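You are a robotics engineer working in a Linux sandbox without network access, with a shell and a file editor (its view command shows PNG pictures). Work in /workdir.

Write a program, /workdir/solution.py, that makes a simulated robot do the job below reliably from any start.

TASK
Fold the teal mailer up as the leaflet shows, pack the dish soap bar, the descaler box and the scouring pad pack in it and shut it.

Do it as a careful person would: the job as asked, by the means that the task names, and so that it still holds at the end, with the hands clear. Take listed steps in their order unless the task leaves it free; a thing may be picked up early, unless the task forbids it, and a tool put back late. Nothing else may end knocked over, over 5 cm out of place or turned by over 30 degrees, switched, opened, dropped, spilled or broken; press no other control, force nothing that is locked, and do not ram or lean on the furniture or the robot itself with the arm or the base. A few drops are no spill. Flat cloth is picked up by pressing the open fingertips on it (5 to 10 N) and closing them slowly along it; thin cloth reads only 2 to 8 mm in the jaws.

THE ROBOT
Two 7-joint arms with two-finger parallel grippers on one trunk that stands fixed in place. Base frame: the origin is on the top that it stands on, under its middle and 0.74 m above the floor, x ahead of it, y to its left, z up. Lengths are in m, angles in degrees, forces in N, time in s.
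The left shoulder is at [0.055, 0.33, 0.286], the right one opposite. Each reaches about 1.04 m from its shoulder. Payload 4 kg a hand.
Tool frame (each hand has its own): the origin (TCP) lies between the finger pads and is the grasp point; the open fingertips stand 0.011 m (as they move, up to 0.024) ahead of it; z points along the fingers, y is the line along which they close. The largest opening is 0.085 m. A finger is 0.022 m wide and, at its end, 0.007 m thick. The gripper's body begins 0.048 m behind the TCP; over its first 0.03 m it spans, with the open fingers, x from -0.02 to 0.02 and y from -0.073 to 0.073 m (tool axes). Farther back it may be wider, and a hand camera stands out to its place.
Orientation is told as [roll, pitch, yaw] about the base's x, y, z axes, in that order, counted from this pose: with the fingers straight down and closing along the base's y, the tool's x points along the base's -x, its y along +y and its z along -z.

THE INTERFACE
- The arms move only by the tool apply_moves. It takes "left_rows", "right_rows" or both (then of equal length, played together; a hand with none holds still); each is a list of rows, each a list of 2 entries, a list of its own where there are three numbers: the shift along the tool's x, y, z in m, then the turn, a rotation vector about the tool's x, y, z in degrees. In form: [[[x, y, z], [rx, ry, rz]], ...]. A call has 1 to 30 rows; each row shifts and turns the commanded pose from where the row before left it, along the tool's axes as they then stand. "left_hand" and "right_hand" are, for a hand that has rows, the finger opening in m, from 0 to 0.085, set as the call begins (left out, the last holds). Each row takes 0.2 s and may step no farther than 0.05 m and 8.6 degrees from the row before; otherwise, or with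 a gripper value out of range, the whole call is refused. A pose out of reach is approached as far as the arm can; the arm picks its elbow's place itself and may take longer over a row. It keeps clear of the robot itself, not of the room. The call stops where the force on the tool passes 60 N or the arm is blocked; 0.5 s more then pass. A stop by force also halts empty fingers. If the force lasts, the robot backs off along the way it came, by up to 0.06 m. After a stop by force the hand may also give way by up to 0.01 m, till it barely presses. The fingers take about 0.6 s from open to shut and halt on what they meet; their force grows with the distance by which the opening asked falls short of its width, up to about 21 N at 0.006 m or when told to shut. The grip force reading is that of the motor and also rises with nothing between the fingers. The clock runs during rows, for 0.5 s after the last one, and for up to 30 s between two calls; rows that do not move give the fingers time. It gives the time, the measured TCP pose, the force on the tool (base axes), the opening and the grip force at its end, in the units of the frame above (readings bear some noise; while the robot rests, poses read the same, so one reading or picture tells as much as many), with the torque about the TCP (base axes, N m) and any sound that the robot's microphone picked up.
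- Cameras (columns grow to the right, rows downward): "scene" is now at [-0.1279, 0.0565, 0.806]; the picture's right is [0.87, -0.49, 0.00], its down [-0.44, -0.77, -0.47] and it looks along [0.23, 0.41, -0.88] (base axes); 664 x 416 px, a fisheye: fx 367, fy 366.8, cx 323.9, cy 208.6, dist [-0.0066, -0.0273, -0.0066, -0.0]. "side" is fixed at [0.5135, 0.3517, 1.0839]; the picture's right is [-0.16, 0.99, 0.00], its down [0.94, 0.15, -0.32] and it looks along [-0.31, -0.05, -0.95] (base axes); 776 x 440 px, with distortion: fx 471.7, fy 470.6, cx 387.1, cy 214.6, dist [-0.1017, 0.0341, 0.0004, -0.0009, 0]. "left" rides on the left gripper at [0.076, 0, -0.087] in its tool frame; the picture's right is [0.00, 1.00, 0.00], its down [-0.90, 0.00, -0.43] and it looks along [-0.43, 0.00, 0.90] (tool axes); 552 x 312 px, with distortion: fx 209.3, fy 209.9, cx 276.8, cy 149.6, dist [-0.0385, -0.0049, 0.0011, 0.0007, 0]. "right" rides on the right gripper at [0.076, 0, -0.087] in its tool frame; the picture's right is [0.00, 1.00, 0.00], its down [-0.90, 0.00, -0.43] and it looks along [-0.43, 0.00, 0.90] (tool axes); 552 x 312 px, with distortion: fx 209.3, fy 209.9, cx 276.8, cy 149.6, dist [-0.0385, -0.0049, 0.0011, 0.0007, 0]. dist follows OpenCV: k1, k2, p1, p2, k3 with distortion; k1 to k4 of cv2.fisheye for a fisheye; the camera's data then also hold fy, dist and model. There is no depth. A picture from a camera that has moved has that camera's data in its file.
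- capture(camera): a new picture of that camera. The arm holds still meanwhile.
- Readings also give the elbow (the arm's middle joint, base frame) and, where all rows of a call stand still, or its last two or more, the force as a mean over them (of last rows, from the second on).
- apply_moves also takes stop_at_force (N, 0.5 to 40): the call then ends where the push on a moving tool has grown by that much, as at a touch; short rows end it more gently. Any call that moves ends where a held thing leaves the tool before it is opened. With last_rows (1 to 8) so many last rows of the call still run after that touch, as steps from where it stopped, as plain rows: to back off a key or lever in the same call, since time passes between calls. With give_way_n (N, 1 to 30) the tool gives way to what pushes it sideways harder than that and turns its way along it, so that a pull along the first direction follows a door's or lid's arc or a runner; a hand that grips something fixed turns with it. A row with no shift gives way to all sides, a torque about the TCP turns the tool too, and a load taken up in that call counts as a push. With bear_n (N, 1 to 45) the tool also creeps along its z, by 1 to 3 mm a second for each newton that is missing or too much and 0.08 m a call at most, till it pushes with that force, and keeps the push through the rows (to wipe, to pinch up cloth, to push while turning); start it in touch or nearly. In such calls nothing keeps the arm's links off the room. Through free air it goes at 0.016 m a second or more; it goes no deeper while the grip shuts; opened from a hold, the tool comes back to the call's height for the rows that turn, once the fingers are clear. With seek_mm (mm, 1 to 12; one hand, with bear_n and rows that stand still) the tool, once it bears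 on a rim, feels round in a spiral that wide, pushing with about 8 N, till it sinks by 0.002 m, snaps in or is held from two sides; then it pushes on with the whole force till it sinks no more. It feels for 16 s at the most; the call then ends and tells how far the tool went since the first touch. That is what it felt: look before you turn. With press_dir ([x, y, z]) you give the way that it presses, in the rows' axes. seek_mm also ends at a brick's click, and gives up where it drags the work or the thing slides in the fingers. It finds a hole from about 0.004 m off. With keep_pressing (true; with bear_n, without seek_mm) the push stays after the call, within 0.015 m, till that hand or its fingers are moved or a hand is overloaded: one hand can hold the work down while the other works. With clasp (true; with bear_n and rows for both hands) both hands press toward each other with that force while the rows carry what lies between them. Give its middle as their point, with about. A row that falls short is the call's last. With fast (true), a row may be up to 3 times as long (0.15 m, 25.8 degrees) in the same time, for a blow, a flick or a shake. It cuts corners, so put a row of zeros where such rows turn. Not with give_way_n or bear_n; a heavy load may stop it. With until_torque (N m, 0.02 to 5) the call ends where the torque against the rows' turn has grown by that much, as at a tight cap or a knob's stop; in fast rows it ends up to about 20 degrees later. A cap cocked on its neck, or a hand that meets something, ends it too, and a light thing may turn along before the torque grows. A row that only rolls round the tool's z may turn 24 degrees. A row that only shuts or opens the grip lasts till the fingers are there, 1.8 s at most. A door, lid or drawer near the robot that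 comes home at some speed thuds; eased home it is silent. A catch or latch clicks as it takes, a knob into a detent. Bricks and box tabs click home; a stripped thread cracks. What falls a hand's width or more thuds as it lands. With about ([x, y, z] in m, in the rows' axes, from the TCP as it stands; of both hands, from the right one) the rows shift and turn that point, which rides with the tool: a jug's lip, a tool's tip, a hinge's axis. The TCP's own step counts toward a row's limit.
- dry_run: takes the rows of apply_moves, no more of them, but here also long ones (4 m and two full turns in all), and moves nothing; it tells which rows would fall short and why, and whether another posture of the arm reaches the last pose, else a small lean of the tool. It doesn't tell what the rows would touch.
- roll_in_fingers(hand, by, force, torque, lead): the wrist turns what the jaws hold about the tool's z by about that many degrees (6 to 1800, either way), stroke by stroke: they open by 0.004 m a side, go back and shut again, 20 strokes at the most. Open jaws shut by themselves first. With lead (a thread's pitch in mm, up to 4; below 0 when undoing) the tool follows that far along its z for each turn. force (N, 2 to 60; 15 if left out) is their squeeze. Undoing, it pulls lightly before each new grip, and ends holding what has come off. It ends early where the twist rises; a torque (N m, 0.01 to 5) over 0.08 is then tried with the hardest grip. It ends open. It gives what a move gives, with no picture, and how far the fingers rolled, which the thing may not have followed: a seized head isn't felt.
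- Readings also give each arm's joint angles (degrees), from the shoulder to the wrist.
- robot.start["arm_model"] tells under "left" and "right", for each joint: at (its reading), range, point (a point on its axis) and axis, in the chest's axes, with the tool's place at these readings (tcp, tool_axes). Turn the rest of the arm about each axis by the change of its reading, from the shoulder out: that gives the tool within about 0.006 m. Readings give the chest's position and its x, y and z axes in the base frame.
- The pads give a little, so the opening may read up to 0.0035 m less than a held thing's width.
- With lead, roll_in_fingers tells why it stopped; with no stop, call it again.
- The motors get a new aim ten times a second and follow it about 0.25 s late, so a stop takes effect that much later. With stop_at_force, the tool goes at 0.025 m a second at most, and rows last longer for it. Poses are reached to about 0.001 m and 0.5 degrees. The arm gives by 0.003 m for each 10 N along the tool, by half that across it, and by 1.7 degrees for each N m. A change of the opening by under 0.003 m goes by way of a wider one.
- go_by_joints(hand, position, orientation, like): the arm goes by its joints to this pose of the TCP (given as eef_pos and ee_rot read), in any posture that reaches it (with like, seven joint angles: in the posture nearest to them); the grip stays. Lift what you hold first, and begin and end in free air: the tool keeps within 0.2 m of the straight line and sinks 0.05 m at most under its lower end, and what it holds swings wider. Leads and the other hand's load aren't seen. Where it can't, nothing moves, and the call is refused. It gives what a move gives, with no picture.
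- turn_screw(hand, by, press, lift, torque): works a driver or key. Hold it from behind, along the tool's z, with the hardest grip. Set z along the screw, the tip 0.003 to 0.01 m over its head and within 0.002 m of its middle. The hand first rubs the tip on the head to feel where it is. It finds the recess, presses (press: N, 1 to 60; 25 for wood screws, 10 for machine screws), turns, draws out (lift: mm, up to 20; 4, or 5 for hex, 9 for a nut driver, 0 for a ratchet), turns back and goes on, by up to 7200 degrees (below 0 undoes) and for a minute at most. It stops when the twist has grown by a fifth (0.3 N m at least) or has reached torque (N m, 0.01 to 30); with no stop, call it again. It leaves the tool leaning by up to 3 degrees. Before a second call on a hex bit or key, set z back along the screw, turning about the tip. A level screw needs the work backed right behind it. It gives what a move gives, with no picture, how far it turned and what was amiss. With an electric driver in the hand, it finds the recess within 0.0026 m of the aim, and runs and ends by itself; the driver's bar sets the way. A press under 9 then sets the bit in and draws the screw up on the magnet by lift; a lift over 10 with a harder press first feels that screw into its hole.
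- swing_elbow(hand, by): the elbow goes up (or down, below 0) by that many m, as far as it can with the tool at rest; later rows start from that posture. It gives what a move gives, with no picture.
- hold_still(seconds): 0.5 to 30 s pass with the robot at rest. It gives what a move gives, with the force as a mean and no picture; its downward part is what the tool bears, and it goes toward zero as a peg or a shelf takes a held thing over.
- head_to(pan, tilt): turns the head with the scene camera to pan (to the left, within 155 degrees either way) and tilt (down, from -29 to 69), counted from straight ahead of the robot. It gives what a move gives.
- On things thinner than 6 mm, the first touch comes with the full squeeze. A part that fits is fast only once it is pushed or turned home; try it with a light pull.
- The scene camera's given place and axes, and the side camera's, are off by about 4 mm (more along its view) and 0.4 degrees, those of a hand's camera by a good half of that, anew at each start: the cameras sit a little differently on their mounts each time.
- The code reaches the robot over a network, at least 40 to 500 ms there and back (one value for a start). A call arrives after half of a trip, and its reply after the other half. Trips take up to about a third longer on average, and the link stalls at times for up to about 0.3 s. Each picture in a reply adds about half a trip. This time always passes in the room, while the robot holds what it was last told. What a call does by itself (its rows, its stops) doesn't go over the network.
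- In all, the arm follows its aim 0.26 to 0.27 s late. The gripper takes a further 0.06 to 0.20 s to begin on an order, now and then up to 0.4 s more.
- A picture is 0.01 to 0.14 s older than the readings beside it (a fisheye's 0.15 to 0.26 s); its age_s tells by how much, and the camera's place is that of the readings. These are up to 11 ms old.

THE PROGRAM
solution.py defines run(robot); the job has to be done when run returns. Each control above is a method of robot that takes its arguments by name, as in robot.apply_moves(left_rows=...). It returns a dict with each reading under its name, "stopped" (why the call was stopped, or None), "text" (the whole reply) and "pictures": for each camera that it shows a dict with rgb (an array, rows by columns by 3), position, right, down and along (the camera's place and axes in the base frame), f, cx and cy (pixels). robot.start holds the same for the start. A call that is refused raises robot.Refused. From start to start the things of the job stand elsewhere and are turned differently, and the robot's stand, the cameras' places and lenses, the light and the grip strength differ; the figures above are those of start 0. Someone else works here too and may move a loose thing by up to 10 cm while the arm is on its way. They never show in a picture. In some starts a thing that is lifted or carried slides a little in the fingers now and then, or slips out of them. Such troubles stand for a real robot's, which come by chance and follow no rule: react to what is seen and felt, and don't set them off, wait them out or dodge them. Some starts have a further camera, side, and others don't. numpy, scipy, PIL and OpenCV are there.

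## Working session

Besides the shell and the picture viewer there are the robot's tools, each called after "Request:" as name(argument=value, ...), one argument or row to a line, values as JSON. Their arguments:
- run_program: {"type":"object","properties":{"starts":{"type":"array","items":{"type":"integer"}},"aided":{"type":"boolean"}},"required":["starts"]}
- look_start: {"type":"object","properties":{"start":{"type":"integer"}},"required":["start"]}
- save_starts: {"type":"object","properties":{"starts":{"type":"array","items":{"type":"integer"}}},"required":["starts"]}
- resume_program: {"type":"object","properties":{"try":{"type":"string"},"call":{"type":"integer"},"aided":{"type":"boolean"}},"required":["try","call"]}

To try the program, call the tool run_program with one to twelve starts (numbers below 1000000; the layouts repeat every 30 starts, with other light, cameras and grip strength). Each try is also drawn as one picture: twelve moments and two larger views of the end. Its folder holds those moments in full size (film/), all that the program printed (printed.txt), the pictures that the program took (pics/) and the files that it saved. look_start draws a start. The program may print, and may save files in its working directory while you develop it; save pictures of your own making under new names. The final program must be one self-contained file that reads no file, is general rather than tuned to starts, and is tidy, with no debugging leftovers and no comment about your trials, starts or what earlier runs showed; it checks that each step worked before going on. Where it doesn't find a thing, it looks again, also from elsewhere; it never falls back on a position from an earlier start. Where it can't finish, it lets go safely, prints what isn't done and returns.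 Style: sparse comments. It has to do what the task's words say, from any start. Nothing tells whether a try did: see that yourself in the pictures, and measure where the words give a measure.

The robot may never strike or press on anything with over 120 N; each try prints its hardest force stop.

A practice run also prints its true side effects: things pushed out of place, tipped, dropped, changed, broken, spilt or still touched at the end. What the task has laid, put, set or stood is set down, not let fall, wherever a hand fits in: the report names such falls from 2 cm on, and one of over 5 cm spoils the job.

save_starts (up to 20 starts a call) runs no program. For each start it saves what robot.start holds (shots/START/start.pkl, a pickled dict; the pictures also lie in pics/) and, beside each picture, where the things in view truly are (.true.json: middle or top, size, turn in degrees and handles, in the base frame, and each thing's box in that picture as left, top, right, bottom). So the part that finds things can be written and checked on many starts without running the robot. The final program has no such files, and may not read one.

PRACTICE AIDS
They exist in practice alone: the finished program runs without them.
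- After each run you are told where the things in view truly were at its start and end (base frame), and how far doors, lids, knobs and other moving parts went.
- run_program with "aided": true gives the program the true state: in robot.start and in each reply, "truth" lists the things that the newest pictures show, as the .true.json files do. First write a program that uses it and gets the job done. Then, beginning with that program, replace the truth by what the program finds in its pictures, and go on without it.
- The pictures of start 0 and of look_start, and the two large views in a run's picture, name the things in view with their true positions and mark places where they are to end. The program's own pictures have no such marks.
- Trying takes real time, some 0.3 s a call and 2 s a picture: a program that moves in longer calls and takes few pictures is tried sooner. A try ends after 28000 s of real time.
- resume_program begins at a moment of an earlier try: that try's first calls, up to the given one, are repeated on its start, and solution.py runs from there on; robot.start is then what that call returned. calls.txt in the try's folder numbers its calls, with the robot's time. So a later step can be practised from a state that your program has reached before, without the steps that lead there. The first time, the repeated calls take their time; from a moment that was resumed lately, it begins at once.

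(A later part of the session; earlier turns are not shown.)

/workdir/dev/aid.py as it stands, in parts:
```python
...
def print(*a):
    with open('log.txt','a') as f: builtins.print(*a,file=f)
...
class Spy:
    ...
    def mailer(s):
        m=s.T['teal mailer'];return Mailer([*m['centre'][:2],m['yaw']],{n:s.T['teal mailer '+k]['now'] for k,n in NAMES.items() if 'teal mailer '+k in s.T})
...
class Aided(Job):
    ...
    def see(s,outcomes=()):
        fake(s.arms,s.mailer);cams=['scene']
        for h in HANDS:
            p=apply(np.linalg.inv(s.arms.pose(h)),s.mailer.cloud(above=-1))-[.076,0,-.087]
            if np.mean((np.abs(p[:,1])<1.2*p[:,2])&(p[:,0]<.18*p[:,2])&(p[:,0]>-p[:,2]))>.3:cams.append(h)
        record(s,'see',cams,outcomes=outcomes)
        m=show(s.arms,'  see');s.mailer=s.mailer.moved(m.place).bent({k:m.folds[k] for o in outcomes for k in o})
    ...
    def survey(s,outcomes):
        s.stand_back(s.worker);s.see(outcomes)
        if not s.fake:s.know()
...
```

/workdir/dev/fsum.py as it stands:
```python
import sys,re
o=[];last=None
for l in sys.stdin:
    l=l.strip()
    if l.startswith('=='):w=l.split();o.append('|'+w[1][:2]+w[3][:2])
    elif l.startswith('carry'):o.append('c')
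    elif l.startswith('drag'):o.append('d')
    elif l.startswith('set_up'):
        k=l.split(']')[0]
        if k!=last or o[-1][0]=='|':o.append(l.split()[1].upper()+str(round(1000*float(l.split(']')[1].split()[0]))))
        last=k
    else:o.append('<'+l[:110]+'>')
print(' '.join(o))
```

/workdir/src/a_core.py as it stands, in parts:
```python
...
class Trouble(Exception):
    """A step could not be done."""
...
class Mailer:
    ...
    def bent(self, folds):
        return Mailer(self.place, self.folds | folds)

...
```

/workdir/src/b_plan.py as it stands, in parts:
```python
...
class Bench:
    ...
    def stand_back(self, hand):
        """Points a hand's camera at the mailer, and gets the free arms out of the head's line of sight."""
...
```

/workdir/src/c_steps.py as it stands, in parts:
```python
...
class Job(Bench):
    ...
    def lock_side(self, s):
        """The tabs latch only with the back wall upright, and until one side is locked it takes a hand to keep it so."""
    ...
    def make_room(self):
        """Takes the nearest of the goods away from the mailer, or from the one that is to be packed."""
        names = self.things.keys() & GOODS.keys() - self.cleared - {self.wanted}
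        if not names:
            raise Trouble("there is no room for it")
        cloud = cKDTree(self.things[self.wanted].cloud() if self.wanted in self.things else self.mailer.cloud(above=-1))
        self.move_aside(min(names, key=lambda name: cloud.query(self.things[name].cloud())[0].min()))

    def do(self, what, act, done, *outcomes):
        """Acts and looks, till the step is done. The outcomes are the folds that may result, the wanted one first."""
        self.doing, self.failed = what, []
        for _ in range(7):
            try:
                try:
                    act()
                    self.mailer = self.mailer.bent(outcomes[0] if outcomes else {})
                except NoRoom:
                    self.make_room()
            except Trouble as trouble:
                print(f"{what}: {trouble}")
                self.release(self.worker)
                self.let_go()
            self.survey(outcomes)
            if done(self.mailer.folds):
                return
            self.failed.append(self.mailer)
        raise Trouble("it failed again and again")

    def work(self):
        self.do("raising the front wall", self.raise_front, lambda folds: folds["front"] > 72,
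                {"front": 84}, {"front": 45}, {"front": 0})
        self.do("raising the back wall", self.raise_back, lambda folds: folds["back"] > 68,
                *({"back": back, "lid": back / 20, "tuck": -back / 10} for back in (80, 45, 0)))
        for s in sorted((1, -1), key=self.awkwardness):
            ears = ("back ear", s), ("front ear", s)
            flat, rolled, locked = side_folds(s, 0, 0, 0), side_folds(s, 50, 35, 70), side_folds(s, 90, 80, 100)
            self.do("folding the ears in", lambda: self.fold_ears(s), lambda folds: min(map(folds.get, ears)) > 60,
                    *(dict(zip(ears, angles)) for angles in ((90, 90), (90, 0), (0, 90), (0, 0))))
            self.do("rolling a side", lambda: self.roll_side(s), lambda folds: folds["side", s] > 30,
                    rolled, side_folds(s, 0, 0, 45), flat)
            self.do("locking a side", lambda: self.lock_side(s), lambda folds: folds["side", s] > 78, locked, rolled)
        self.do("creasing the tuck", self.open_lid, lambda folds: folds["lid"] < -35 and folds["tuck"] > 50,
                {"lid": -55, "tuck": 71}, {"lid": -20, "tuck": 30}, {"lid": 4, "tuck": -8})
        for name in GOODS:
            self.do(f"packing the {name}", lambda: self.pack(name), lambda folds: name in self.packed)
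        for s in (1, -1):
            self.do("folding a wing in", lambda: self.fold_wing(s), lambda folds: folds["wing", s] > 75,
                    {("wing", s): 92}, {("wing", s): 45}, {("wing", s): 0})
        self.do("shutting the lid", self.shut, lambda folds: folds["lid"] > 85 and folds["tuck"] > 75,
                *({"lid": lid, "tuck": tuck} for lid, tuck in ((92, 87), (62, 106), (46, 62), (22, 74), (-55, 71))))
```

```bash
cd /workdir; cat dev/aid.py dev/e30.py dev/e31.py; cat dev/mk dev/fk dev/lg; cat /tmp/f1.txt /tmp/f2.txt
```

```text
import builtins, time, pickle
np.set_printoptions(suppress=True,legacy='1.25')
def print(*a):
    with open('log.txt','a') as f: builtins.print(*a,file=f)
NAMES={'front wall':'front','back wall':'back','lid':'lid','tuck flap':'tuck'}
for s_,w_ in((1,'right'),(-1,'left')):
    for a_,b_ in(('front ear',)*2,('back ear',)*2,('lid wing','wing'),('outer wall','side'),('wall top','top'),('inner wall','inner')): NAMES[w_+' '+a_]=(b_,s_)
short=lambda n:n[:2] if isinstance(n,str) else ''.join(w[0] for w in n[0].split())+'+-'[n[1]<0]
class Spy:
    def __init__(s,r):
        s._r=r;s.start=r.start;s.Refused=r.Refused;s.T={};s.fresh=set();s.note(r.start);s.n=0;pickle.dump({a:b for a,b in r.start.items() if a!='pictures'},open('start.pkl','wb'))
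    def note(s,o):
        t=o.get('truth') or [];t=t['things'] if isinstance(t,dict) else t
        s.fresh={x['name'] for x in t};s.T.update({x['name']:x for x in t})
    def __getattr__(s,k):
        def f(**kw):
            try:o=getattr(s._r,k)(**kw)
            except s.Refused as e:
                print('   REFUSED',k,str(e)[:100],np.round(kw.get('like',[])));raise
            s.note(o);s.n+=1
            if k!='capture':pickle.dump({a:b for a,b in o.items() if a not in('pictures','truth')},open('readings.pkl','ab'))
            for l in o['text'].split('\n'):
                if k!='capture' and not l.startswith(('left_','right_','time_s','chest','head','stops so far','hardest press','left joints','right joints')) and 'as at a touch' not in l and not('stop_at_force' in kw and l.startswith('stopped')):print('   >>',l[:150])
            return o
        return f
    def mailer(s):
        m=s.T['teal mailer'];return Mailer([*m['centre'][:2],m['yaw']],{n:s.T['teal mailer '+k]['now'] for k,n in NAMES.items() if 'teal mailer '+k in s.T})
def show(A,tag,*cams):
    r=A.robot;fresh=set(r.fresh)
    for c in cams: r.capture(camera=c);fresh|=r.fresh
    if 'teal mailer' not in r.T: return print(tag,A.reading['time_s'])
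    pickle.dump(r.T,open('truth.pkl','ab'));m=r.mailer();t=r.T['teal mailer'];f=lambda h:','.join(f'{x:.1f}' for x in m.axes.T@A.force(h))
    now={short(n):round(m.folds[n]) for k,n in NAMES.items() if 'teal mailer '+k in r.T}
    ch=' '.join(f'{k}={v}' for k,v in now.items() if abs(v-show.old.get(k,0))>1)
    show.old.update({k:v for k,v in now.items() if abs(v-show.old.get(k,0))>1})
    print(tag,f"#{r.n} t{A.reading['time_s']:.0f} L{f('left')} R{f('right')} M{m.place[0]*1e3:.0f},{m.place[1]*1e3:.0f},{m.place[2]:.0f}"+(f" tilt{t['tilt']}" if t['tilt'] else ''),ch)
    return m
show.old={}
def joints(A,h): print(h,np.round(A.joints(h)),np.round(posture(h,A.pose(h)[None])[0]))
def room(h,path): print('room',h,np.round(arm_shape(h,np.array(path))[1],3))
def guard(f):
    def run(robot):
        try:f(Aided(Spy(robot)))
        except Exception as e:
            import traceback;print(repr(e),[(x.name,x.lineno) for x in traceback.extract_tb(e.__traceback__)][1:])
    return run
GOODS_NAMES=('dish soap bar','descaler box','scouring pad pack','union nut')
def record(s,tag,cams,**more):
    A=s.arms;P={}
    for c in cams:
        o=s.robot.capture(camera=c)
        if 'pictures' in o:p=dict(o['pictures'][c]);p['rgb']=cv2.imencode('.png',p['rgb'])[1];P[c]=p
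    pickle.dump(dict(tag=tag,doing=s.doing,pics=P,reading={a:b for a,b in A.reading.items() if a not in('pictures','truth')},place=s.mailer and s.mailer.place,folds=s.mailer and s.mailer.folds,truth=s.robot.T,packed=list(s.packed),holder=s.holder,**more),open('looks.pkl','ab'))
class Aided(Job):
    doing='start'
    def note(s,tag,*cams):
        fake(s.arms,s.mailer);return show(s.arms,tag,*cams)
    def see(s,outcomes=()):
        fake(s.arms,s.mailer);cams=['scene']
        for h in HANDS:
            p=apply(np.linalg.inv(s.arms.pose(h)),s.mailer.cloud(above=-1))-[.076,0,-.087]
            if np.mean((np.abs(p[:,1])<1.2*p[:,2])&(p[:,0]<.18*p[:,2])&(p[:,0]>-p[:,2]))>.3:cams.append(h)
        record(s,'see',cams,outcomes=outcomes)
        m=show(s.arms,'  see');s.mailer=s.mailer.moved(m.place).bent({k:m.folds[k] for o in outcomes for k in o})
    def see_thing(s,hand,name):
        record(s,'thing',[hand],name=name)
        if not s.fake:s.know()
        return s.things[name]
    def see_held(s,hand,name,hold):
        record(s,'held',[hand],name=name,hold=hold)
        if s.fake:return 0
        d=apply(hold@np.linalg.inv(s.arms.pose(hand)),[s.robot.T[name]['centre']])[0];print('held',np.round(d*1e3));return d[0]
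    def survey(s,outcomes):
        s.stand_back(s.worker);s.see(outcomes)
        if not s.fake:s.know()
    def know(s):
        for k in GOODS_NAMES:
            if k in s.robot.T and k not in s.packed:t=s.robot.T[k];s.things[k]=Thing([*t['centre'][:2],t.get('yaw',0)],t['size'])
    def begin(s):
        A=s.arms;s.fake=type(s.robot._r).__name__=='Fake'
        s.robot.head_to(pan=0,tilt=69);record(s,'first',['scene'])
        for h in sorted(HANDS,key=lambda h:abs(A.pose(h)[1,3])):
            A.travel(h,[hand_at((420,280 if h=='left' else -300,330),(0,0),0)],np.zeros((0,3)))
        s.again()
    def again(s):
        s.fake=type(s.robot._r).__name__=='Fake'
        record(s,'home',['scene',*HANDS]);s.mailer=s.robot.mailer();s.know();s.worker='right'
        for h in HANDS:
            if .0015<s.arms.opening(h)<.006:
                P=np.linalg.inv(s.mailer.frame)@s.arms.pose(h);s.holder=h;s.worker=other(h);s.arms.asked[h]=0;s.hold=min(HANDLES,key=lambda H:np.abs(H-P).sum())
        n=s.things['union nut'].place[:2];diag=min(abs(n[0]-x) for x in(.31,.36,.41))>.002;d=unit([1,-1 if diag else 0]);t=np.array([-d[1],d[0]])
        s.table=np.array([[*d,-n@d-0.075],[*t,-n@t-0.375],[*-t,n@t-0.825],[*-d,n@d-0.41]])
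        W=[[*(n+d*a+t*(.385-min(.15*z,.04))),z] for a in np.arange(-.6,.5,.03) for z in np.arange(0,.8,.03)]+[[*(n+d*a-t*.83),0] for a in np.arange(-.6,.15,.02)]
        W+=[[*(n-d*(.415+.3*z)+t*a),z] for a in np.arange(-.83,.38,.02) for z in np.arange(0,.4,.04)]
        s.walls=np.array(W)
    def do(s,what,*a):
        print('==',what);Job.do(s,what,*a)
    def awkwardness(s,k):
        c=Job.awkwardness(s,k);print(round(c));return c
    def drag(s,place):
        p=s.mailer.place;Job.drag(s,place)
        if s.fake:s.mailer=s.mailer.moved(p+(place-p)*min(.95,.075/norm(place-p)))
        print('drag',np.round(place,3),np.round(s.mailer.place,3))
    def move_aside(s,name):
        Job.move_aside(s,name);print('aside',name,np.round(s.things[name].place,2))
    def rake(s,name):
        Job.rake(s,name);t=s.things[name]
        if s.fake:
            tip=apply(s.arms.aim[s.worker],[[0,0,TIP]])[0];w=(tip-t.place)*[1,1,0];L=lying(t.place)[:3,:3];w=w+unit(w)*(np.abs(unit(w)@L)@t.size/2+.007);s.things[name]=Thing(t.place+w,t.size)
        print('rake',s.worker,name,np.round(s.things[name].place-t.place,2))
    def set_up(s,*a,**k):
        t=time.time();r=Job.set_up(s,*a,**k);h,way,hold=r;T=s.mailer.frame
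        print('set_up',h[0],*np.round(s.mailer.place*[1e3,1e3,1]).astype(int),way,min(round(s.arm_along(h,T@p[i])[1].min(),3) for p,i in zip(a[0],way)),None if hold is None else (np.round(hold[:3,3]*1e3),np.round(-hold[:2,2],2),round(heading(hold[:,0]))),round(time.time()-t,1),'s');return r
    def carry(s,h,hold,places):
        print('carry',h,len(places),np.round(places[-1],3));Job.carry(s,h,hold,places)
def fake(A,m):
    if type(A.robot._r).__name__=='Fake':
        A.robot._r.r['truth']=[dict(name='teal mailer',centre=[*m.place[:2],0],yaw=m.place[2],tilt=0)]+[dict(name='teal mailer '+k,now=m.folds[n]) for k,n in NAMES.items()]
def seed(A,folds):
    for k,n in NAMES.items():
        if n in folds: A.robot.T.setdefault('teal mailer '+k,dict(name='teal mailer '+k,now=folds[n]))
@guard
def run(J):
    J.begin()
    if min(cKDTree(J.mailer.cloud(above=-1)).query(J.things[n].cloud())[0].min() for n in GOODS)<0.006: J.make_room()
    J.work();print('DONE',J.arms.reading['time_s'])
@guard
def run(J):
    J.robot.T.setdefault('union nut',dict(centre=[.31,.12,.01],size=[.028,.028,.025]))
    J.again();J.lock_side(1);J.survey([side_folds(1,0,0,0)]);print('DONE')
#!/bin/bash
cd /workdir; cat src/*.py dev/aid.py dev/$1.py > solution.py
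#!/bin/bash
# dev/fk "a,b" "c,d" [filter]
cd /workdir; F=${3:-"python3 /workdir/dev/fsum.py"}
python3 dev/fake.py s "($1,)" "$F" > /tmp/f1.txt 2>&1 &
python3 dev/fake.py s "($2,)" "$F" > /tmp/f2.txt 2>&1; wait; cat /tmp/f1.txt /tmp/f2.txt
#!/bin/bash
# dev/lg START [from,to] : compact log of the newest run of that start
d=$(ls -d /workdir/runs/*_start$1 | sort -V | tail -1)
sed -E 's/ L[-0-9.,]+ R[-0-9.,]+ M/ M/;s/array//g;s/ +/ /g' <(grep -v '^  see' $d/log.txt >/dev/null; awk '/^  see/{sub(/ L[-0-9.,]+ R[-0-9.,]+/,""); if(NF<=4)next} /^set_up/{k=$2 $3 $4; sub(/ [0-9.]+ s$/,""); gsub(/, 0\.[0-9]+\)/,")"); if(k==o)next;o=k} {sub(/ L/," l");print}' $d/log.txt) | cut -c1-170 | sed -n "${2:-1,60}p"
4 |rafr d d d R31 |raba c R14 <183> <165> |foea c R24 |rosi c R41 |losi c L38 |foea c R24 |rosi c c R38 |losi c R20 |crtu L44 |padi L82 |pade L92 |pasc R14 |fowi R56 |fowi c L28 |shli c R34 <DONE 0.0>
8 |rafr d d d R31 |raba <aside descaler box [0.45 0.25 0.  ]> c R18 <180> <154> |foea c R24 |rosi c c R41 |losi c L41 |foea c R24 |rosi c R40 |losi c R24 |crtu L58 |padi c R18 |pade L92 |pasc R19 |fowi R69 |fowi c L27 |shli c L24 <DONE 0.0>
9 |rafr d d R30 |raba c R18 <108> <108> |foea c R24 |rosi c R34 |losi c L45 |foea R24 |rosi R41 |losi c R24 |crtu R107 |padi L82 |pade L99 <rake left descaler box [-0.05 -0.02  0.  ]> <aside descaler box [  0.65   0.24 111.  ]> |pasc L115 |fowi c L69 |fowi c R34 |shli c L33 <DONE 0.0>
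0 |rafr d L26 |raba c L18 <114> <123> |foea c R24 |rosi c L41 |losi c R28 |foea c R24 |rosi c R41 |losi c R26 |crtu c R91 |padi L77 |pade L77 |pasc L77 |fowi c L47 |fowi c R45 |shli c R39 <DONE 0.0>
1 |rafr d d R24 |raba c R18 <74> <101> |foea c R24 |rosi c R22 |losi c R58 |foea c L24 |rosi c L31 |losi c L26 |crtu L106 |padi R36 |pade <rake right descaler box [0.17 0.01 0.  ]> <aside descaler box [0.18 0.24 3.  ]> |pasc c L40 |fowi R15 |fowi c L34 |shli c R29 <DONE 0.0>
2 |rafr d d L29 |raba c R18 <101> <101> |foea c R24 |rosi R41 |losi R87 |foea c L24 |rosi c L41 |losi c L27 |crtu c L29 |padi R82 L83 <rake right dish soap bar [ 0.01 -0.05  0.  ]> <aside dish soap bar [0.28 0.3  7.  ]> R82 |pade R100 |pasc L94 |fowi L22 |fowi c R41 |shli c R46 <DONE 0.0>
3 |rafr d R24 |raba c R18 <48> <87> |foea c R24 |rosi c R38 |losi c R58 |foea L24 |rosi c L25 |losi c L33 |crtu L107 |padi c L30 |pade R64 |pasc L23 |fowi c R28 |fowi L84 |shli c R27 <DONE 0.0>
5 |rafr d d R25 |raba c R18 <76> <90> |foea c R24 |rosi c R27 |losi c R40 |foea L24 |rosi c L24 |losi c L35 |crtu L107 |padi <aside dish soap bar [0.24 0.19 0.  ]> R23 |pade R22 |pasc L25 |fowi R37 |fowi L19 |shli c L26 <DONE 0.0>
6 |rafr d R31 |raba c R18 <121> <129> |foea c R24 |rosi c L41 |losi c L87 |foea R24 |rosi R41 |losi c R51 |crtu R81 |padi R47 |pade c L27 |pasc R26 |fowi c L30 |fowi c R35 |shli c R27 <DONE 0.0>
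10 |rafr d d R23 |raba c R18 <152> <129> |foea c R24 |rosi c R41 |losi c L33 |foea c R24 |rosi c R36 |losi c R27 |crtu c R98 |padi L82 |pade L99 R41 <rake left descaler box [ 0.06 -0.02  0.  ]> <aside descaler box [ 0.46  0.41 73.  ]> L99 R41 <rake left descaler box [-0.05  0.02  0.  ]> <aside descaler box [ 0.41  0.42 73.  ]> L99 R41 <rake left descaler box [0.02 0.06 0.  ]> <aside descaler box [ 0.42  0.48 73.  ]> c L92 <aside scouring pad pack [  0.39   0.34 240.  ]> <packing the descaler box: there is no room for it> c L91 <packing the descaler box: there is no room for it> <packing the descaler box: there is no room for it> <Trouble('it failed again and again') [('run', 1388), ('work', 1255), ('do', 1359), ('do', 1237)]>
14 |rafr d R31 |raba c R18 <119> <122> |foea c R24 |rosi c c R41 |losi c L82 |foea c R24 |rosi R33 |losi c L18 |crtu L58 |padi L71 |pade L90 |pasc R47 |fowi R69 |fowi L103 |shli c R39 <DONE 0.0>
16 <aside dish soap bar [ 0.39  0.16 60.  ]> |rafr d d d R31 |raba c R18 <243> <164> |foea c R24 |rosi c R41 |losi c L28 |foea c R24 |rosi c c R24 |losi R24 |crtu L58 |padi L82 |pade L99 R51 <rake left descaler box [-0.05  0.04  0.  ]> <aside descaler box [   0.42    0.31 -131.  ]> L99 |pasc R33 |fowi c R14 |fowi c R28 |shli c R38 <DONE 0.0>
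18 |rafr d d R26 |raba c R18 <60> <96> |foea c R24 |rosi c c R25 |losi c R31 |foea c L24 |rosi c L22 |losi c L27 |crtu L107 |padi R40 |pade c L27 |pasc L23 |fowi R27 |fowi L23 |shli c R30 <DONE 0.0>
19 |rafr d d R25 |raba c R18 <109> <114> |foea c R24 |rosi c L41 |losi c L87 |foea R24 |rosi R41 |losi c R43 |crtu c R80 |padi <aside scouring pad pack [  0.18   0.13 300.  ]> <rake left dish soap bar [0.05 0.   0.  ]> <aside dish soap bar [ 0.07  0.18 93.  ]> |pade R42 |pasc R26 |fowi c L24 |fowi c R40 |shli c R28 <DONE 0.0>
20 |rafr d L30 |raba c R18 <112> <102> |foea c L24 |rosi c c L41 |losi c R25 |foea c L24 |rosi c L41 |losi c L25 |crtu L102 |padi L83 |pade L83 |pasc L87 |fowi c L32 |fowi c R33 |shli c L25 <DONE 0.0>
```

```bash
cd /workdir; python3 - <<'E'
import re
p='src/c_steps.py';s=open(p).read()
old=s[s.index('    def do(self, what'):s.index('    def work(self):')]
new='''    def manages(self, act, *args):
        try:
            act(*args)
        except Trouble as trouble:
            print(f"{self.doing}: {trouble}")
            return False
        return True

    def attempt(self, act, wanted):
        try:
            act()
            self.mailer = self.mailer.bent(wanted)
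        except NoRoom:
            self.make_room()

    def free_hands(self):
        self.manages(self.release, self.worker)
        self.manages(self.let_go)

    def do(self, what, act, done, *outcomes):
        """Acts and looks, till the step is done. The outcomes are the folds that may result, the wanted one first."""
        self.doing, self.failed, self.arms.clicks = what, [], 0
        for _ in range(7):
            if not self.manages(self.attempt, act, outcomes[0] if outcomes else {}):
                self.free_hands()
            self.manages(self.stand_back, self.worker)
            self.survey(outcomes)
            if done(self.mailer.folds):
                return
            self.failed.append(self.mailer)
        raise Trouble("it failed again and again")

    def latched(self, s):
        """A side is locked if it clicked, or else if it has stayed square after two presses."""
        square = sum(mailer.folds["side", s] > 78 for mailer in [*self.failed[-1:], self.mailer])
        return square + self.arms.clicks >= 2

'''
s=s.replace(old,new)
s=s.replace('''lambda: self.lock_side(s), lambda folds: folds["side", s] > 78, locked, rolled)''','''lambda: self.lock_side(s), lambda folds: self.latched(s), locked, rolled)''')
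open(p,'w').write(s)
p='dev/aid.py';s=open(p).read()
s=s.replace("s.stand_back(s.worker);s.see(outcomes)","s.see(outcomes)")
open(p,'w').write(s)
E
cat dev/fake.py | head -70; cat /tmp/f1.txt /tmp/f2.txt | grep -c DONE
```

```text
# kinematic stand-in: python3 dev/fake.py RUN [end]   (state at that run's beginning, or end)
import traceback,sys,os,glob,pickle,time
g={};exec(compile(open('/workdir/solution.py').read(),'solution.py','exec'),g);globals().update({k:v for k,v in g.items() if k not in('print','run')})
def many(f):
    o=[];f=open(f,'rb')
    while f.peek(1):o.append(pickle.load(f))
    return o
def ik(h,T,q):
    for _ in range(4):
        P=forward(h,q+np.vstack([np.zeros(7),np.eye(7)*.01]))[0]
        E=np.array([np.r_[(T-p)[:3,3],0.3*Rotation.from_matrix(T[:3,:3]@p[:3,:3].T).as_rotvec()] for p in P]);J=(E[0]-E[1:]).T/.01
        q=np.clip(q+J.T@np.linalg.solve(J@J.T+1e-8*np.eye(6),E[0]),[-175,-126,-175,2,-175,-117,-175],[175,126,175,145,175,117,175])
    return q
class Fake:
    class Refused(Exception):pass
    def __init__(s,r,truth):
        s.r=dict(r,stopped=None,text='time_s',truth=[dict(v,name=k) for k,v in truth.items()]);s.start=dict(s.r)
    def put(s,h,T,q):
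        q=ik(h,T,np.array(q,float)*SENSE[h]);F=forward(h,q)[0]
        s.r.update({h+'_eef_pos':F[:3,3],h+'_ee_rot':Rotation.from_matrix(F[:3,:3]@DOWNWARD).as_euler('xyz',degrees=True),h+'_joint angles':q*SENSE[h],h+'_elbow':forward(h,q)[1]})
    def apply_moves(s,**k):
        st=[f.name for f in traceback.extract_stack()];touch='feel' in st
        for h in HANDS:
            T=frame(s.r[h+'_eef_pos'],Rotation.from_euler('xyz',s.r[h+'_ee_rot'],degrees=True).as_matrix()@DOWNWARD)
            for a,b in k.get(h+'_rows',[])[:8 if touch else 99]:
                assert norm(a)<=.05 and norm(b)<=8.6,(a,b)
                T=T@frame(a,rot(b));s.put(h,T,s.r[h+'_joint angles'])
            if h+'_hand' in k:s.r[h+'_gripper_width']=max(k[h+'_hand'],.003 if 'grip_card' in st else .046 if 'take' in st and 'come' not in st else 0)
            if h+'_rows' in k:s.r[h+'_wrist_force']=[0,0,k.get('bear_n',0)]
        return dict(s.r,stopped='as much as was asked' if touch else None)
    def go_by_joints(s,hand,position,orientation,like):
        s.put(hand,frame(position,Rotation.from_euler('xyz',orientation,degrees=True).as_matrix()@DOWNWARD),like);return dict(s.r)
    def __getattr__(s,k): return lambda **kw:dict(s.r)
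if __name__=='__main__':
    D='/tmp/fk%d'%os.getpid();os.makedirs(D);os.chdir(D);t=time.time()
    if sys.argv[1]=='s':
        sys.path.insert(0,'/workdir/dev');import cam
        for n in eval(sys.argv[2]):
            os.system('rm -f *');T=cam.truth((n+30)%60) if n%30<10 else {};T.update(cam.truth(n));T.setdefault('union nut',dict(centre=[.31,.42 if n==0 else .32,.01],size=[.028,.028,.025]));r=cam.start(n);r['n']=n;r.pop('pictures')
            g['run'](Fake(r,T));print(n,end=' ',flush=True);os.system("grep -v ' #[0-9]* t' log.txt | cut -c1-200"+(' | '+sys.argv[3] if len(sys.argv)>3 else ''))
    else:
        d=glob.glob('/workdir/runs/%03d_*'%int(sys.argv[1]))[0];end=len(sys.argv)>2;os.system('rm -f *')
        g['run'](Fake(many(d+'/readings.pkl')[-1] if end else many(d+'/start.pkl')[0],many(d+'/truth.pkl')[-end]))
        os.system("grep -v ' #[0-9]* t' log.txt | cut -c1-200")
    print(round(time.time()-t,1),'s')
15
```

```bash
cd /workdir; sed -i "s/return dict(s.r,stopped='as much as was asked' if touch else None)/return dict(s.r,stopped='as much as was asked' if touch else None,text='time_s click' if k.get('bear_n')==18 else 'time_s')/" dev/fake.py; dev/mk e30; python3 -c "import ast;ast.parse(open('solution.py').read())"; python3 dev/fake.py s "(3,)" "python3 /workdir/dev/fsum.py"; cat /tmp/f1.txt /tmp/f2.txt | tail -n +9 | grep -v '^[0-6] \|^1[04689] \|^20 '
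```

```text
3 |rafr d R24 |raba c R18 <48> <87> |foea c R24 |rosi c R38 |losi c R58 |foea L24 |rosi c L25 |losi c L33 |crtu L107 |padi c L30 |pade R64 |pasc L23 |fowi c R28 |fowi L84 |shli c R27 <DONE 0.0>
102.0 s
7 |rafr d R25 |raba c R18 <78> <94> |foea c R24 |rosi c R24 |losi c R61 |foea c L24 |rosi c L31 |losi c L32 |crtu L107 |padi c R27 |pade L37 |pasc L33 |fowi R32 |fowi c L83 |shli c L27 <DONE 0.0>
21 |rafr d d d R25 |raba c R18 <62> <90> |foea c R24 |rosi c R24 |losi c R37 |foea L24 |rosi c L26 |losi c L28 |crtu L107 |padi R27 <packing the dish soap bar: no free way for the right arm> |pade L29 |pasc <rake left scouring pad pack [ 0.01 -0.1   0.  ]> <aside scouring pad pack [  0.11  -0.11 -87.  ]> L30 |fowi R31 |fowi L12 |shli c R27 <DONE 0.0>
```

Request:
run_program(
  starts=[31,38,46,49,51,52,56,59,33,35,43,60],
  aided=true,
)

```text
start 31: the program ran to its end; ended at 634 s after 359 calls; force stops 0; side effects: none; picture: runs/066_start31/film.png
truly, at the start (base frame, m): teal mailer middle [0.279, -0.274, 0.002], turned 102.0 degrees; dish soap bar middle [0.232, 0.183, 0.009], turned -85.0 degrees; teal mailer inside top [0.275, -0.274, 0.003], turned 102.0 degrees; descaler box middle [0.013, 0.23, 0.008], turned 3.0 degrees; scouring pad pack middle [0.205, 0.041, 0.008], turned 57.0 degrees; union nut middle [0.36, 0.07, 0.013], turned 92.0 degrees; teal mailer left front ear middle [0.388, -0.366, 0.002], turned to -0.0 degrees (shut 90.0, open 0.0); teal mailer front wall middle [0.365, -0.255, 0.002], turned to -0.0 degrees (shut 90.0, open 0.0); teal mailer left wall top middle [0.314, -0.44, 0.002], turned to 0.0 degrees (shut 90.0, open 0.0); teal mailer left outer wall middle [0.306, -0.401, 0.002], turned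 to -0.0 degrees (shut 90.0, open 0.0); teal mailer left inner wall middle [0.323, -0.478, 0.002], turned to 0.0 degrees (shut 90.0, open 0.0); teal mailer right front ear middle [0.34, -0.144, 0.002], turned to -0.0 degrees (shut 90.0, open 0.0); teal mailer left back ear middle [0.217, -0.403, 0.002], turned to 0.0 degrees (shut 90.0, open 0.0); teal mailer right inner wall middle [0.234, -0.069, 0.002], turned to 0.0 degrees (shut 90.0, open 0.0); teal mailer right wall top middle [0.243, -0.107, 0.002], turned to 0.0 degrees (shut 90.0, open 0.0); teal mailer back wall middle [0.191, -0.292, 0.002], turned to -0.0 degrees (shut 90.0, open 0.0)
truly, at the end (base frame, m): teal mailer middle [0.317, -0.405, 0.002], turned -47.0 degrees; dish soap bar middle [0.232, 0.183, 0.009], turned -85.0 degrees; teal mailer inside top [0.319, -0.402, 0.003], turned -47.0 degrees; descaler box middle [0.013, 0.23, 0.008], turned 3.0 degrees; scouring pad pack middle [0.205, 0.041, 0.008], turned 57.0 degrees; teal mailer tuck flap middle [0.377, -0.348, 0.207], turned to -7.7 degrees (shut 90.0, open 0.0); teal mailer left lid wing middle [0.292, -0.279, 0.124], turned to 0.1 degrees (shut 90.0, open 0.0); teal mailer lid middle [0.367, -0.358, 0.124], turned to 0.8 degrees (shut 90.0, open 0.0); teal mailer left back ear middle [0.283, -0.282, 0.036], turned to -7.5 degrees (shut 90.0, open 0.0); teal mailer back wall middle [0.358, -0.366, 0.038], turned to 82.0 degrees (shut 90.0, open 0.0); teal mailer right lid wing middle [0.441, -0.437, 0.124], turned to 0.3 degrees (shut 90.0, open 0.0); teal mailer left outer wall middle [0.227, -0.311, 0.002], turned to -0.0 degrees (shut 90.0, open 0.0); teal mailer left wall top middle [0.2, -0.282, 0.002], turned to 0.5 degrees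 (shut 90.0, open 0.0); teal mailer left front ear middle [0.194, -0.366, 0.035], turned to -12.4 degrees (shut 90.0, open 0.0); teal mailer left inner wall middle [0.173, -0.253, 0.002], turned to -0.0 degrees (shut 90.0, open 0.0); teal mailer front wall middle [0.275, -0.445, 0.037], turned to 81.4 degrees (shut 90.0, open 0.0)
truly, parts that move: teal mailer left front ear turns from 90 (shut) to 0 (open) degrees: -0 at the start, -31 to -0 on the way, -12.4 at the end; teal mailer front wall turns from 90 (shut) to 0 (open) degrees: -0 at the start, -0 to 148.1 on the way, 81.4 at the end; teal mailer left wall top turns from 90 (shut) to 0 (open) degrees: 0 at the start, 0 to 5.5 on the way, 0.5 at the end; teal mailer left outer wall turns from 90 (shut) to 0 (open) degrees: -0 at the start, -5.6 to 0.2 on the way, -0 at the end; teal mailer left inner wall turns from 90 (shut) to 0 (open) degrees: 0 at the start, 0 to 0 on the way, -0 at the end; teal mailer right front ear turns from 90 (shut) to 0 (open) degrees: -0 at the start, -31 to -0 on the way, -12.4 at the end; teal mailer left back ear turns from 90 (shut) to 0 (open) degrees: 0 at the start, -22.4 to 0.2 on the way, -7.5 at the end; teal mailer right inner wall turns from 90 (shut) to 0 (open) degrees: 0 at the start, 0 to 0 on the way, -0 at the end

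start 38: the program ran to its end; ended at 1569 s after 983 calls; force stops 0; side effects: sink parcel lid is still touched; sink parcel flap is still touched; picture: runs/066_start38/film.png
truly, at the start (base frame, m): teal mailer middle [0.044, -0.149, 0.002], turned 61.0 degrees; dish soap bar middle [0.304, 0.32, 0.009], turned -23.0 degrees; teal mailer inside top [0.04, -0.147, 0.003], turned 61.0 degrees; descaler box middle [0.286, 0.103, 0.008], turned 42.0 degrees; scouring pad pack middle [0.207, 0.23, 0.008], turned -132.0 degrees; union nut middle [0.375, 0.007, 0.013], turned 47.0 degrees; teal mailer right front ear middle [0.175, -0.093, 0.002], turned to -0.0 degrees (shut 90.0, open 0.0); teal mailer right inner wall middle [0.146, 0.033, 0.002], turned to 0.0 degrees (shut 90.0, open 0.0); teal mailer front wall middle [0.121, -0.192, 0.002], turned to 0.0 degrees (shut 90.0, open 0.0); teal mailer right wall top middle [0.127, -0.001, 0.002], turned to 0.0 degrees (shut 90.0, open 0.0); teal mailer right outer wall middle [0.107, -0.035, 0.002], turned to -0.0 degrees (shut 90.0, open 0.0)
truly, at the end (base frame, m): teal mailer middle [0.283, -0.604, 0.241], turned 131.0 degrees; dish soap bar middle [0.324, -0.631, 0.201], turned 75.0 degrees; teal mailer inside top [0.284, -0.607, 0.244], turned 131.0 degrees; descaler box middle [0.338, -0.633, 0.212], turned 75.0 degrees; scouring pad pack middle [0.351, -0.626, 0.219], turned -105.0 degrees; teal mailer tuck flap middle [0.37, -0.669, 0.365], turned to 172.0 degrees (shut 90.0, open 0.0); teal mailer lid middle [0.358, -0.665, 0.352], turned to -31.0 degrees (shut 90.0, open 0.0); teal mailer right lid wing middle [0.333, -0.597, 0.404], turned to 82.7 degrees (shut 90.0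, open 0.0); teal mailer back wall middle [0.302, -0.646, 0.292], turned to 81.8 degrees (shut 90.0, open 0.0); teal mailer right back ear middle [0.263, -0.575, 0.339], turned to 89.7 degrees (shut 90.0, open 0.0); teal mailer right wall top middle [0.301, -0.542, 0.338], turned to 80.3 degrees (shut 90.0, open 0.0); teal mailer left lid wing middle [0.421, -0.703, 0.287], turned to 61.2 degrees (shut 90.0, open 0.0); teal mailer right inner wall middle [0.273, -0.549, 0.317], turned to 99.0 degrees (shut 90.0, open 0.0); teal mailer right outer wall middle [0.268, -0.545, 0.321], turned to 89.6 degrees (shut 90.0, open 0.0); teal mailer right front ear middle [0.276, -0.521, 0.301], turned to 89.4 degrees (shut 90.0, open 0.0); teal mailer left back ear middle [0.353, -0.678, 0.221], turned to 89.6 degrees (shut 90.0, open 0.0)
truly, parts that move: teal mailer right front ear turns from 90 (shut) to 0 (open) degrees: -0 at the start, -31.6 to 156.2 on the way, 89.4 at the end; teal mailer right inner wall turns from 90 (shut) to 0 (open) degrees: 0 at the start, 0 to 106.5 on the way, 99 at the end; teal mailer front wall turns from 90 (shut) to 0 (open) degrees: 0 at the start, 0 to 148.4 on the way, 85.4 at the end; teal mailer right wall top turns from 90 (shut) to 0 (open) degrees: 0 at the start, -0.1 to 84.4 on the way, 80.3 at the end; teal mailer right outer wall turns from 90 (shut) to 0 (open) degrees: -0 at the start, -0 to 90.1 on the way, 89.6 at the end; teal mailer right back ear turns from 90 (shut) to 0 (open) degrees: -0 at the start, -6.8 to 155.4 on the way, 89.7 at the end; teal mailer back wall turns from 90 (shut) to 0 (open) degrees: 0 at the start, -0.1 to 146.3 on the way, 81.8 at the end; teal mailer left front ear turns from 90 (shut) to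 0 (open) degrees: -0 at the start, -31.6 to 157.4 on the way, 89.4 at the end

start 46: the program ran to its end; ended at 1440 s after 837 calls; force stops 0; side effects: none; picture: runs/066_start46/film.png
truly, at the start (base frame, m): teal mailer middle [0.106, -0.12, 0.002], turned 50.0 degrees; dish soap bar middle [0.097, 0.098, 0.01], turned -8.0 degrees; teal mailer inside top [0.103, -0.117, 0.003], turned 50.0 degrees; descaler box middle [0.47, 0.266, 0.008], turned -131.0 degrees; scouring pad pack middle [0.292, 0.259, 0.008], turned 127.0 degrees; union nut middle [0.375, 0.007, 0.013], turned 47.0 degrees; teal mailer right front ear middle [0.246, -0.089, 0.002], turned to -0.0 degrees (shut 90.0, open 0.0); teal mailer right inner wall middle [0.241, 0.04, 0.002], turned to 0.0 degrees (shut 90.0, open 0.0); teal mailer right wall top middle [0.215, 0.01, 0.002], turned to 0.0 degrees (shut 90.0, open 0.0); teal mailer right outer wall middle [0.19, -0.02, 0.002], turned to -0.0 degrees (shut 90.0, open 0.0); teal mailer front wall middle [0.174, -0.177, 0.002], turned to -0.0 degrees (shut 90.0, open 0.0)
truly, at the end (base frame, m): teal mailer middle [0.151, -0.053, 0.002], turned -114.0 degrees; dish soap bar middle [0.151, -0.052, 0.012], turned -24.0 degrees; teal mailer inside top [0.155, -0.054, 0.003], turned -114.0 degrees; descaler box middle [0.151, -0.052, 0.028], turned -24.0 degrees; scouring pad pack middle [0.151, -0.053, 0.044], turned 156.0 degrees; teal mailer lid middle [0.151, -0.053, 0.072], turned to 91.5 degrees (shut 90.0, open 0.0); teal mailer left wall top middle [0.188, 0.03, 0.075], turned to 79.4 degrees (shut 90.0, open 0.0); teal mailer back wall middle [0.198, -0.074, 0.038], turned to 91.1 degrees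 (shut 90.0, open 0.0); teal mailer right wall top middle [0.114, -0.135, 0.075], turned to 80.8 degrees (shut 90.0, open 0.0); teal mailer left back ear middle [0.214, 0.018, 0.036], turned to 89.5 degrees (shut 90.0, open 0.0); teal mailer left lid wing middle [0.187, 0.022, 0.045], turned to 89.3 degrees (shut 90.0, open 0.0); teal mailer right lid wing middle [0.119, -0.129, 0.045], turned to 89.2 degrees (shut 90.0, open 0.0); teal mailer right back ear middle [0.14, -0.147, 0.036], turned to 89.5 degrees (shut 90.0, open 0.0); teal mailer left inner wall middle [0.186, 0.026, 0.04], turned to 100.0 degrees (shut 90.0, open 0.0); teal mailer left outer wall middle [0.189, 0.033, 0.038], turned to 89.7 degrees (shut 90.0, open 0.0); teal mailer right inner wall middle [0.116, -0.132, 0.04], turned to 98.6 degrees (shut 90.0, open 0.0)
truly, parts that move: teal mailer right front ear turns from 90 (shut) to 0 (open) degrees: -0 at the start, -31.5 to 159.1 on the way, 89.5 at the end; teal mailer right inner wall turns from 90 (shut) to 0 (open) degrees: 0 at the start, -0.4 to 109.6 on the way, 98.6 at the end; teal mailer right wall top turns from 90 (shut) to 0 (open) degrees: 0 at the start, -0.3 to 98.1 on the way, 80.8 at the end; teal mailer right outer wall turns from 90 (shut) to 0 (open) degrees: -0 at the start, -1.1 to 90.3 on the way, 89.7 at the end; teal mailer front wall turns from 90 (shut) to 0 (open) degrees: -0 at the start, -0 to 148.3 on the way, 89.3 at the end; teal mailer right back ear turns from 90 (shut) to 0 (open) degrees: 0 at the start, -22.1 to 165.7 on the way, 89.5 at the end; teal mailer right lid wing turns from 90 (shut) to 0 (open) degrees: -0 at the start, -0 to 158.1 on the way, 89.2 at the end; teal mailer back wall turns from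 90 (shut) to 0 (open) degrees: -0 at the start, -0 to 146.3 on the way, 91.1 at the end

start 49: the program ran to its end; ended at 974 s after 550 calls; force stops 0; side effects: none; picture: runs/066_start49/film.png
truly, at the start (base frame, m): teal mailer middle [0.219, -0.294, 0.002], turned 102.0 degrees; dish soap bar middle [0.022, 0.173, 0.009], turned 93.0 degrees; teal mailer inside top [0.215, -0.295, 0.003], turned 102.0 degrees; descaler box middle [0.234, 0.262, 0.008], turned -163.0 degrees; scouring pad pack middle [0.142, 0.171, 0.008], turned 172.0 degrees; union nut middle [0.31, 0.17, 0.013], turned 92.0 degrees; teal mailer front wall middle [0.305, -0.276, 0.002], turned to -0.0 degrees (shut 90.0, open 0.0); teal mailer left front ear middle [0.328, -0.386, 0.002], turned to -0.0 degrees (shut 90.0, open 0.0); teal mailer right front ear middle [0.28, -0.165, 0.002], turned to -0.0 degrees (shut 90.0, open 0.0); teal mailer left outer wall middle [0.246, -0.421, 0.002], turned to -0.0 degrees (shut 90.0, open 0.0); teal mailer right outer wall middle [0.191, -0.167, 0.002], turned to -0.0 degrees (shut 90.0, open 0.0); teal mailer left wall top middle [0.255, -0.46, 0.002], turned to 0.0 degrees (shut 90.0, open 0.0); teal mailer right wall top middle [0.182, -0.129, 0.002], turned to 0.0 degrees (shut 90.0, open 0.0); teal mailer back wall middle [0.131, -0.314, 0.002], turned to -0.0 degrees (shut 90.0, open 0.0); teal mailer left inner wall middle [0.263, -0.499, 0.002], turned to 0.0 degrees (shut 90.0, open 0.0); teal mailer right inner wall middle [0.174, -0.09, 0.002], turned to 0.0 degrees (shut 90.0, open 0.0)
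truly, at the end (base frame, m): teal mailer middle [0.294, 0.033, 0.002], turned 1.0 degrees; dish soap bar middle [0.022, 0.173, 0.009], turned 93.0 degrees; teal mailer inside top [0.294, 0.037, 0.003], turned 1.0 degrees; descaler box middle [0.234, 0.262, 0.008], turned -163.0 degrees; scouring pad pack middle [0.142, 0.171, 0.008], turned 172.0 degrees; teal mailer tuck flap middle [0.292, 0.176, 0.154], turned to 72.1 degrees (shut 90.0, open 0.0); teal mailer right lid wing middle [0.402, 0.138, 0.097], turned to -0.7 degrees (shut 90.0, open 0.0); teal mailer lid middle [0.293, 0.137, 0.098], turned to -56.9 degrees (shut 90.0, open 0.0); teal mailer right wall top middle [0.385, 0.034, 0.074], turned to 91.9 degrees (shut 90.0, open 0.0); teal mailer left lid wing middle [0.184, 0.134, 0.098], turned to -0.1 degrees (shut 90.0, open 0.0); teal mailer right back ear middle [0.384, 0.067, 0.039], turned to 89.4 degrees (shut 90.0, open 0.0); teal mailer back wall middle [0.294, 0.089, 0.038], turned to 84.8 degrees (shut 90.0, open 0.0); teal mailer right inner wall middle [0.381, 0.034, 0.038], turned to 87.5 degrees (shut 90.0, open 0.0); teal mailer right outer wall middle [0.388, 0.034, 0.038], turned to 89.6 degrees (shut 90.0, open 0.0); teal mailer left wall top middle [0.204, 0.031, 0.075], turned to 79.0 degrees (shut 90.0, open 0.0); teal mailer right front ear middle [0.385, 0.005, 0.037], turned to 89.5 degrees (shut 90.0, open 0.0)
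truly, parts that move: teal mailer front wall turns from 90 (shut) to 0 (open) degrees: -0 at the start, -0 to 148.8 on the way, 90 at the end; teal mailer left front ear turns from 90 (shut) to 0 (open) degrees: -0 at the start, -33.1 to 156.9 on the way, 89.5 at the end; teal mailer right front ear turns from 90 (shut) to 0 (open) degrees: -0 at the start, -33.1 to 157.7 on the way, 89.5 at the end; teal mailer left outer wall turns from 90 (shut) to 0 (open) degrees: -0 at the start, -5.3 to 90 on the way, 89.7 at the end; teal mailer right outer wall turns from 90 (shut) to 0 (open) degrees: -0 at the start, -0.2 to 89.9 on the way, 89.6 at the end; teal mailer left wall top turns from 90 (shut) to 0 (open) degrees: 0 at the start, 0 to 80.4 on the way, 79 at the end; teal mailer right wall top turns from 90 (shut) to 0 (open) degrees: 0 at the start, 0 to 98.1 on the way, 91.9 at the end; teal mailer back wall turns from 90 (shut) to 0 (open) degrees: -0 at the start, -0.1 to 146.6 on the way, 84.8 at the end

start 51: the program ran to its end; ended at 740 s after 386 calls; force stops 0; side effects: none; picture: runs/066_start51/film.png
truly, at the start (base frame, m): teal mailer middle [0.26, -0.245, 0.002], turned 99.0 degrees; dish soap bar middle [0.245, 0.291, 0.009], turned 48.0 degrees; teal mailer inside top [0.256, -0.245, 0.003], turned 99.0 degrees; descaler box middle [0.269, 0.174, 0.008], turned 153.0 degrees; scouring pad pack middle [0.101, -0.006, 0.008], turned -87.0 degrees; union nut middle [0.36, 0.07, 0.013], turned 92.0 degrees; teal mailer right front ear middle [0.328, -0.118, 0.002], turned to -0.0 degrees (shut 90.0, open 0.0); teal mailer right inner wall middle [0.226, -0.038, 0.002], turned to 0.0 degrees (shut 90.0, open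 0.0); teal mailer right wall top middle [0.233, -0.077, 0.002], turned to 0.0 degrees (shut 90.0, open 0.0); teal mailer front wall middle [0.348, -0.23, 0.002], turned to -0.0 degrees (shut 90.0, open 0.0); teal mailer left front ear middle [0.365, -0.342, 0.002], turned to -0.0 degrees (shut 90.0, open 0.0); teal mailer right outer wall middle [0.239, -0.116, 0.002], turned to -0.0 degrees (shut 90.0, open 0.0); teal mailer left outer wall middle [0.282, -0.373, 0.002], turned to -0.0 degrees (shut 90.0, open 0.0); teal mailer left wall top middle [0.288, -0.412, 0.002], turned to 0.0 degrees (shut 90.0, open 0.0); teal mailer left inner wall middle [0.295, -0.451, 0.002], turned to 0.0 degrees (shut 90.0, open 0.0); teal mailer right back ear middle [0.155, -0.147, 0.002], turned to 0.0 degrees (shut 90.0, open 0.0)
truly, at the end (base frame, m): teal mailer middle [0.313, -0.411, 0.002], turned -51.0 degrees; dish soap bar middle [0.245, 0.291, 0.009], turned 48.0 degrees; teal mailer inside top [0.316, -0.409, 0.003], turned -51.0 degrees; descaler box middle [0.269, 0.174, 0.008], turned 153.0 degrees; scouring pad pack middle [0.101, -0.006, 0.008], turned -87.0 degrees; teal mailer tuck flap middle [0.376, -0.36, 0.207], turned to -7.2 degrees (shut 90.0, open 0.0); teal mailer left lid wing middle [0.296, -0.284, 0.124], turned to 0.2 degrees (shut 90.0, open 0.0); teal mailer lid middle [0.366, -0.368, 0.125], turned to 0.7 degrees (shut 90.0, open 0.0); teal mailer left back ear middle [0.288, -0.286, 0.036], turned to -7.9 degrees (shut 90.0, open 0.0); teal mailer back wall middle [0.357, -0.375, 0.038], turned to 82.7 degrees (shut 90.0, open 0.0); teal mailer right lid wing middle [0.434, -0.453, 0.124], turned to 0.4 degrees (shut 90.0, open 0.0); teal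 mailer left outer wall middle [0.231, -0.311, 0.002], turned to 0.0 degrees (shut 90.0, open 0.0); teal mailer left wall top middle [0.206, -0.28, 0.002], turned to 0.5 degrees (shut 90.0, open 0.0); teal mailer left front ear middle [0.193, -0.364, 0.035], turned to -13.0 degrees (shut 90.0, open 0.0); teal mailer left inner wall middle [0.181, -0.25, 0.002], turned to -0.0 degrees (shut 90.0, open 0.0); teal mailer front wall middle [0.268, -0.448, 0.037], turned to 81.2 degrees (shut 90.0, open 0.0)
truly, parts that move: teal mailer right front ear turns from 90 (shut) to 0 (open) degrees: -0 at the start, -32.2 to -0 on the way, -13 at the end; teal mailer right inner wall turns from 90 (shut) to 0 (open) degrees: 0 at the start, 0 to 0 on the way, 0 at the end; teal mailer right wall top turns from 90 (shut) to 0 (open) degrees: 0 at the start, 0 to 0 on the way, -0 at the end; teal mailer front wall turns from 90 (shut) to 0 (open) degrees: -0 at the start, -0 to 148.5 on the way, 81.2 at the end; teal mailer left front ear turns from 90 (shut) to 0 (open) degrees: -0 at the start, -32.2 to -0 on the way, -13 at the end; teal mailer right outer wall turns from 90 (shut) to 0 (open) degrees: -0 at the start, -0 to 0.5 on the way, 0 at the end; teal mailer left outer wall turns from 90 (shut) to 0 (open) degrees: -0 at the start, -4.5 to 0.2 on the way, 0 at the end; teal mailer left wall top turns from 90 (shut) to 0 (open) degrees: 0 at the start, 0 to 5.3 on the way, 0.5 at the end

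start 52: the program ran to its end; ended at 1801 s after 1034 calls; force stops 0; side effects: none; picture: runs/066_start52/film.png
truly, at the start (base frame, m): teal mailer middle [0.251, -0.236, 0.002], turned 54.0 degrees; dish soap bar middle [0.164, 0.266, 0.009], turned 45.0 degrees; teal mailer inside top [0.248, -0.233, 0.003], turned 54.0 degrees; descaler box middle [0.298, 0.195, 0.008], turned -177.0 degrees; scouring pad pack middle [0.111, 0.104, 0.008], turned -36.0 degrees; union nut middle [0.36, 0.07, 0.013], turned 92.0 degrees; teal mailer right front ear middle [0.389, -0.196, 0.002], turned to -0.0 degrees (shut 90.0, open 0.0); teal mailer front wall middle [0.323, -0.288, 0.002], turned to -0.0 degrees (shut 90.0, open 0.0); teal mailer right inner wall middle [0.375, -0.067, 0.002], turned to 0.0 degrees (shut 90.0, open 0.0); teal mailer right outer wall middle [0.328, -0.131, 0.002], turned to -0.0 degrees (shut 90.0, open 0.0); teal mailer left front ear middle [0.255, -0.379, 0.002], turned to -0.0 degrees (shut 90.0, open 0.0); teal mailer right wall top middle [0.352, -0.099, 0.002], turned to 0.0 degrees (shut 90.0, open 0.0); teal mailer left outer wall middle [0.175, -0.34, 0.002], turned to -0.0 degrees (shut 90.0, open 0.0); teal mailer right back ear middle [0.248, -0.093, 0.002], turned to 0.0 degrees (shut 90.0, open 0.0); teal mailer back wall middle [0.179, -0.183, 0.002], turned to -0.0 degrees (shut 90.0, open 0.0); teal mailer left wall top middle [0.151, -0.373, 0.002], turned to 0.0 degrees (shut 90.0, open 0.0)
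truly, at the end (base frame, m): teal mailer middle [0.331, -0.217, 0.002], turned -61.0 degrees; dish soap bar middle [0.33, -0.216, 0.012], turned 29.0 degrees; teal mailer inside top [0.335, -0.215, 0.003], turned -61.0 degrees; descaler box middle [0.33, -0.214, 0.028], turned -151.0 degrees; scouring pad pack middle [0.328, -0.213, 0.044], turned -151.0 degrees; teal mailer lid middle [0.342, -0.211, 0.107], turned to 48.7 degrees (shut 90.0, open 0.0); teal mailer left lid wing middle [0.288, -0.147, 0.086], turned to 89.7 degrees (shut 90.0, open 0.0); teal mailer left wall top middle [0.288, -0.138, 0.075], turned to 81.0 degrees (shut 90.0, open 0.0); teal mailer tuck flap middle [0.281, -0.245, 0.128], turned to 61.7 degrees (shut 90.0, open 0.0); teal mailer left back ear middle [0.313, -0.124, 0.036], turned to 89.5 degrees (shut 90.0, open 0.0); teal mailer back wall middle [0.377, -0.192, 0.038], turned to 91.0 degrees (shut 90.0, open 0.0); teal mailer left inner wall middle [0.29, -0.141, 0.04], turned to 98.4 degrees (shut 90.0, open 0.0); teal mailer left outer wall middle [0.287, -0.135, 0.038], turned to 89.7 degrees (shut 90.0, open 0.0); teal mailer left front ear middle [0.263, -0.152, 0.036], turned to 89.5 degrees (shut 90.0, open 0.0); teal mailer right lid wing middle [0.367, -0.291, 0.086], turned to 89.2 degrees (shut 90.0, open 0.0); teal mailer right wall top middle [0.375, -0.296, 0.075], turned to 80.3 degrees (shut 90.0, open 0.0)
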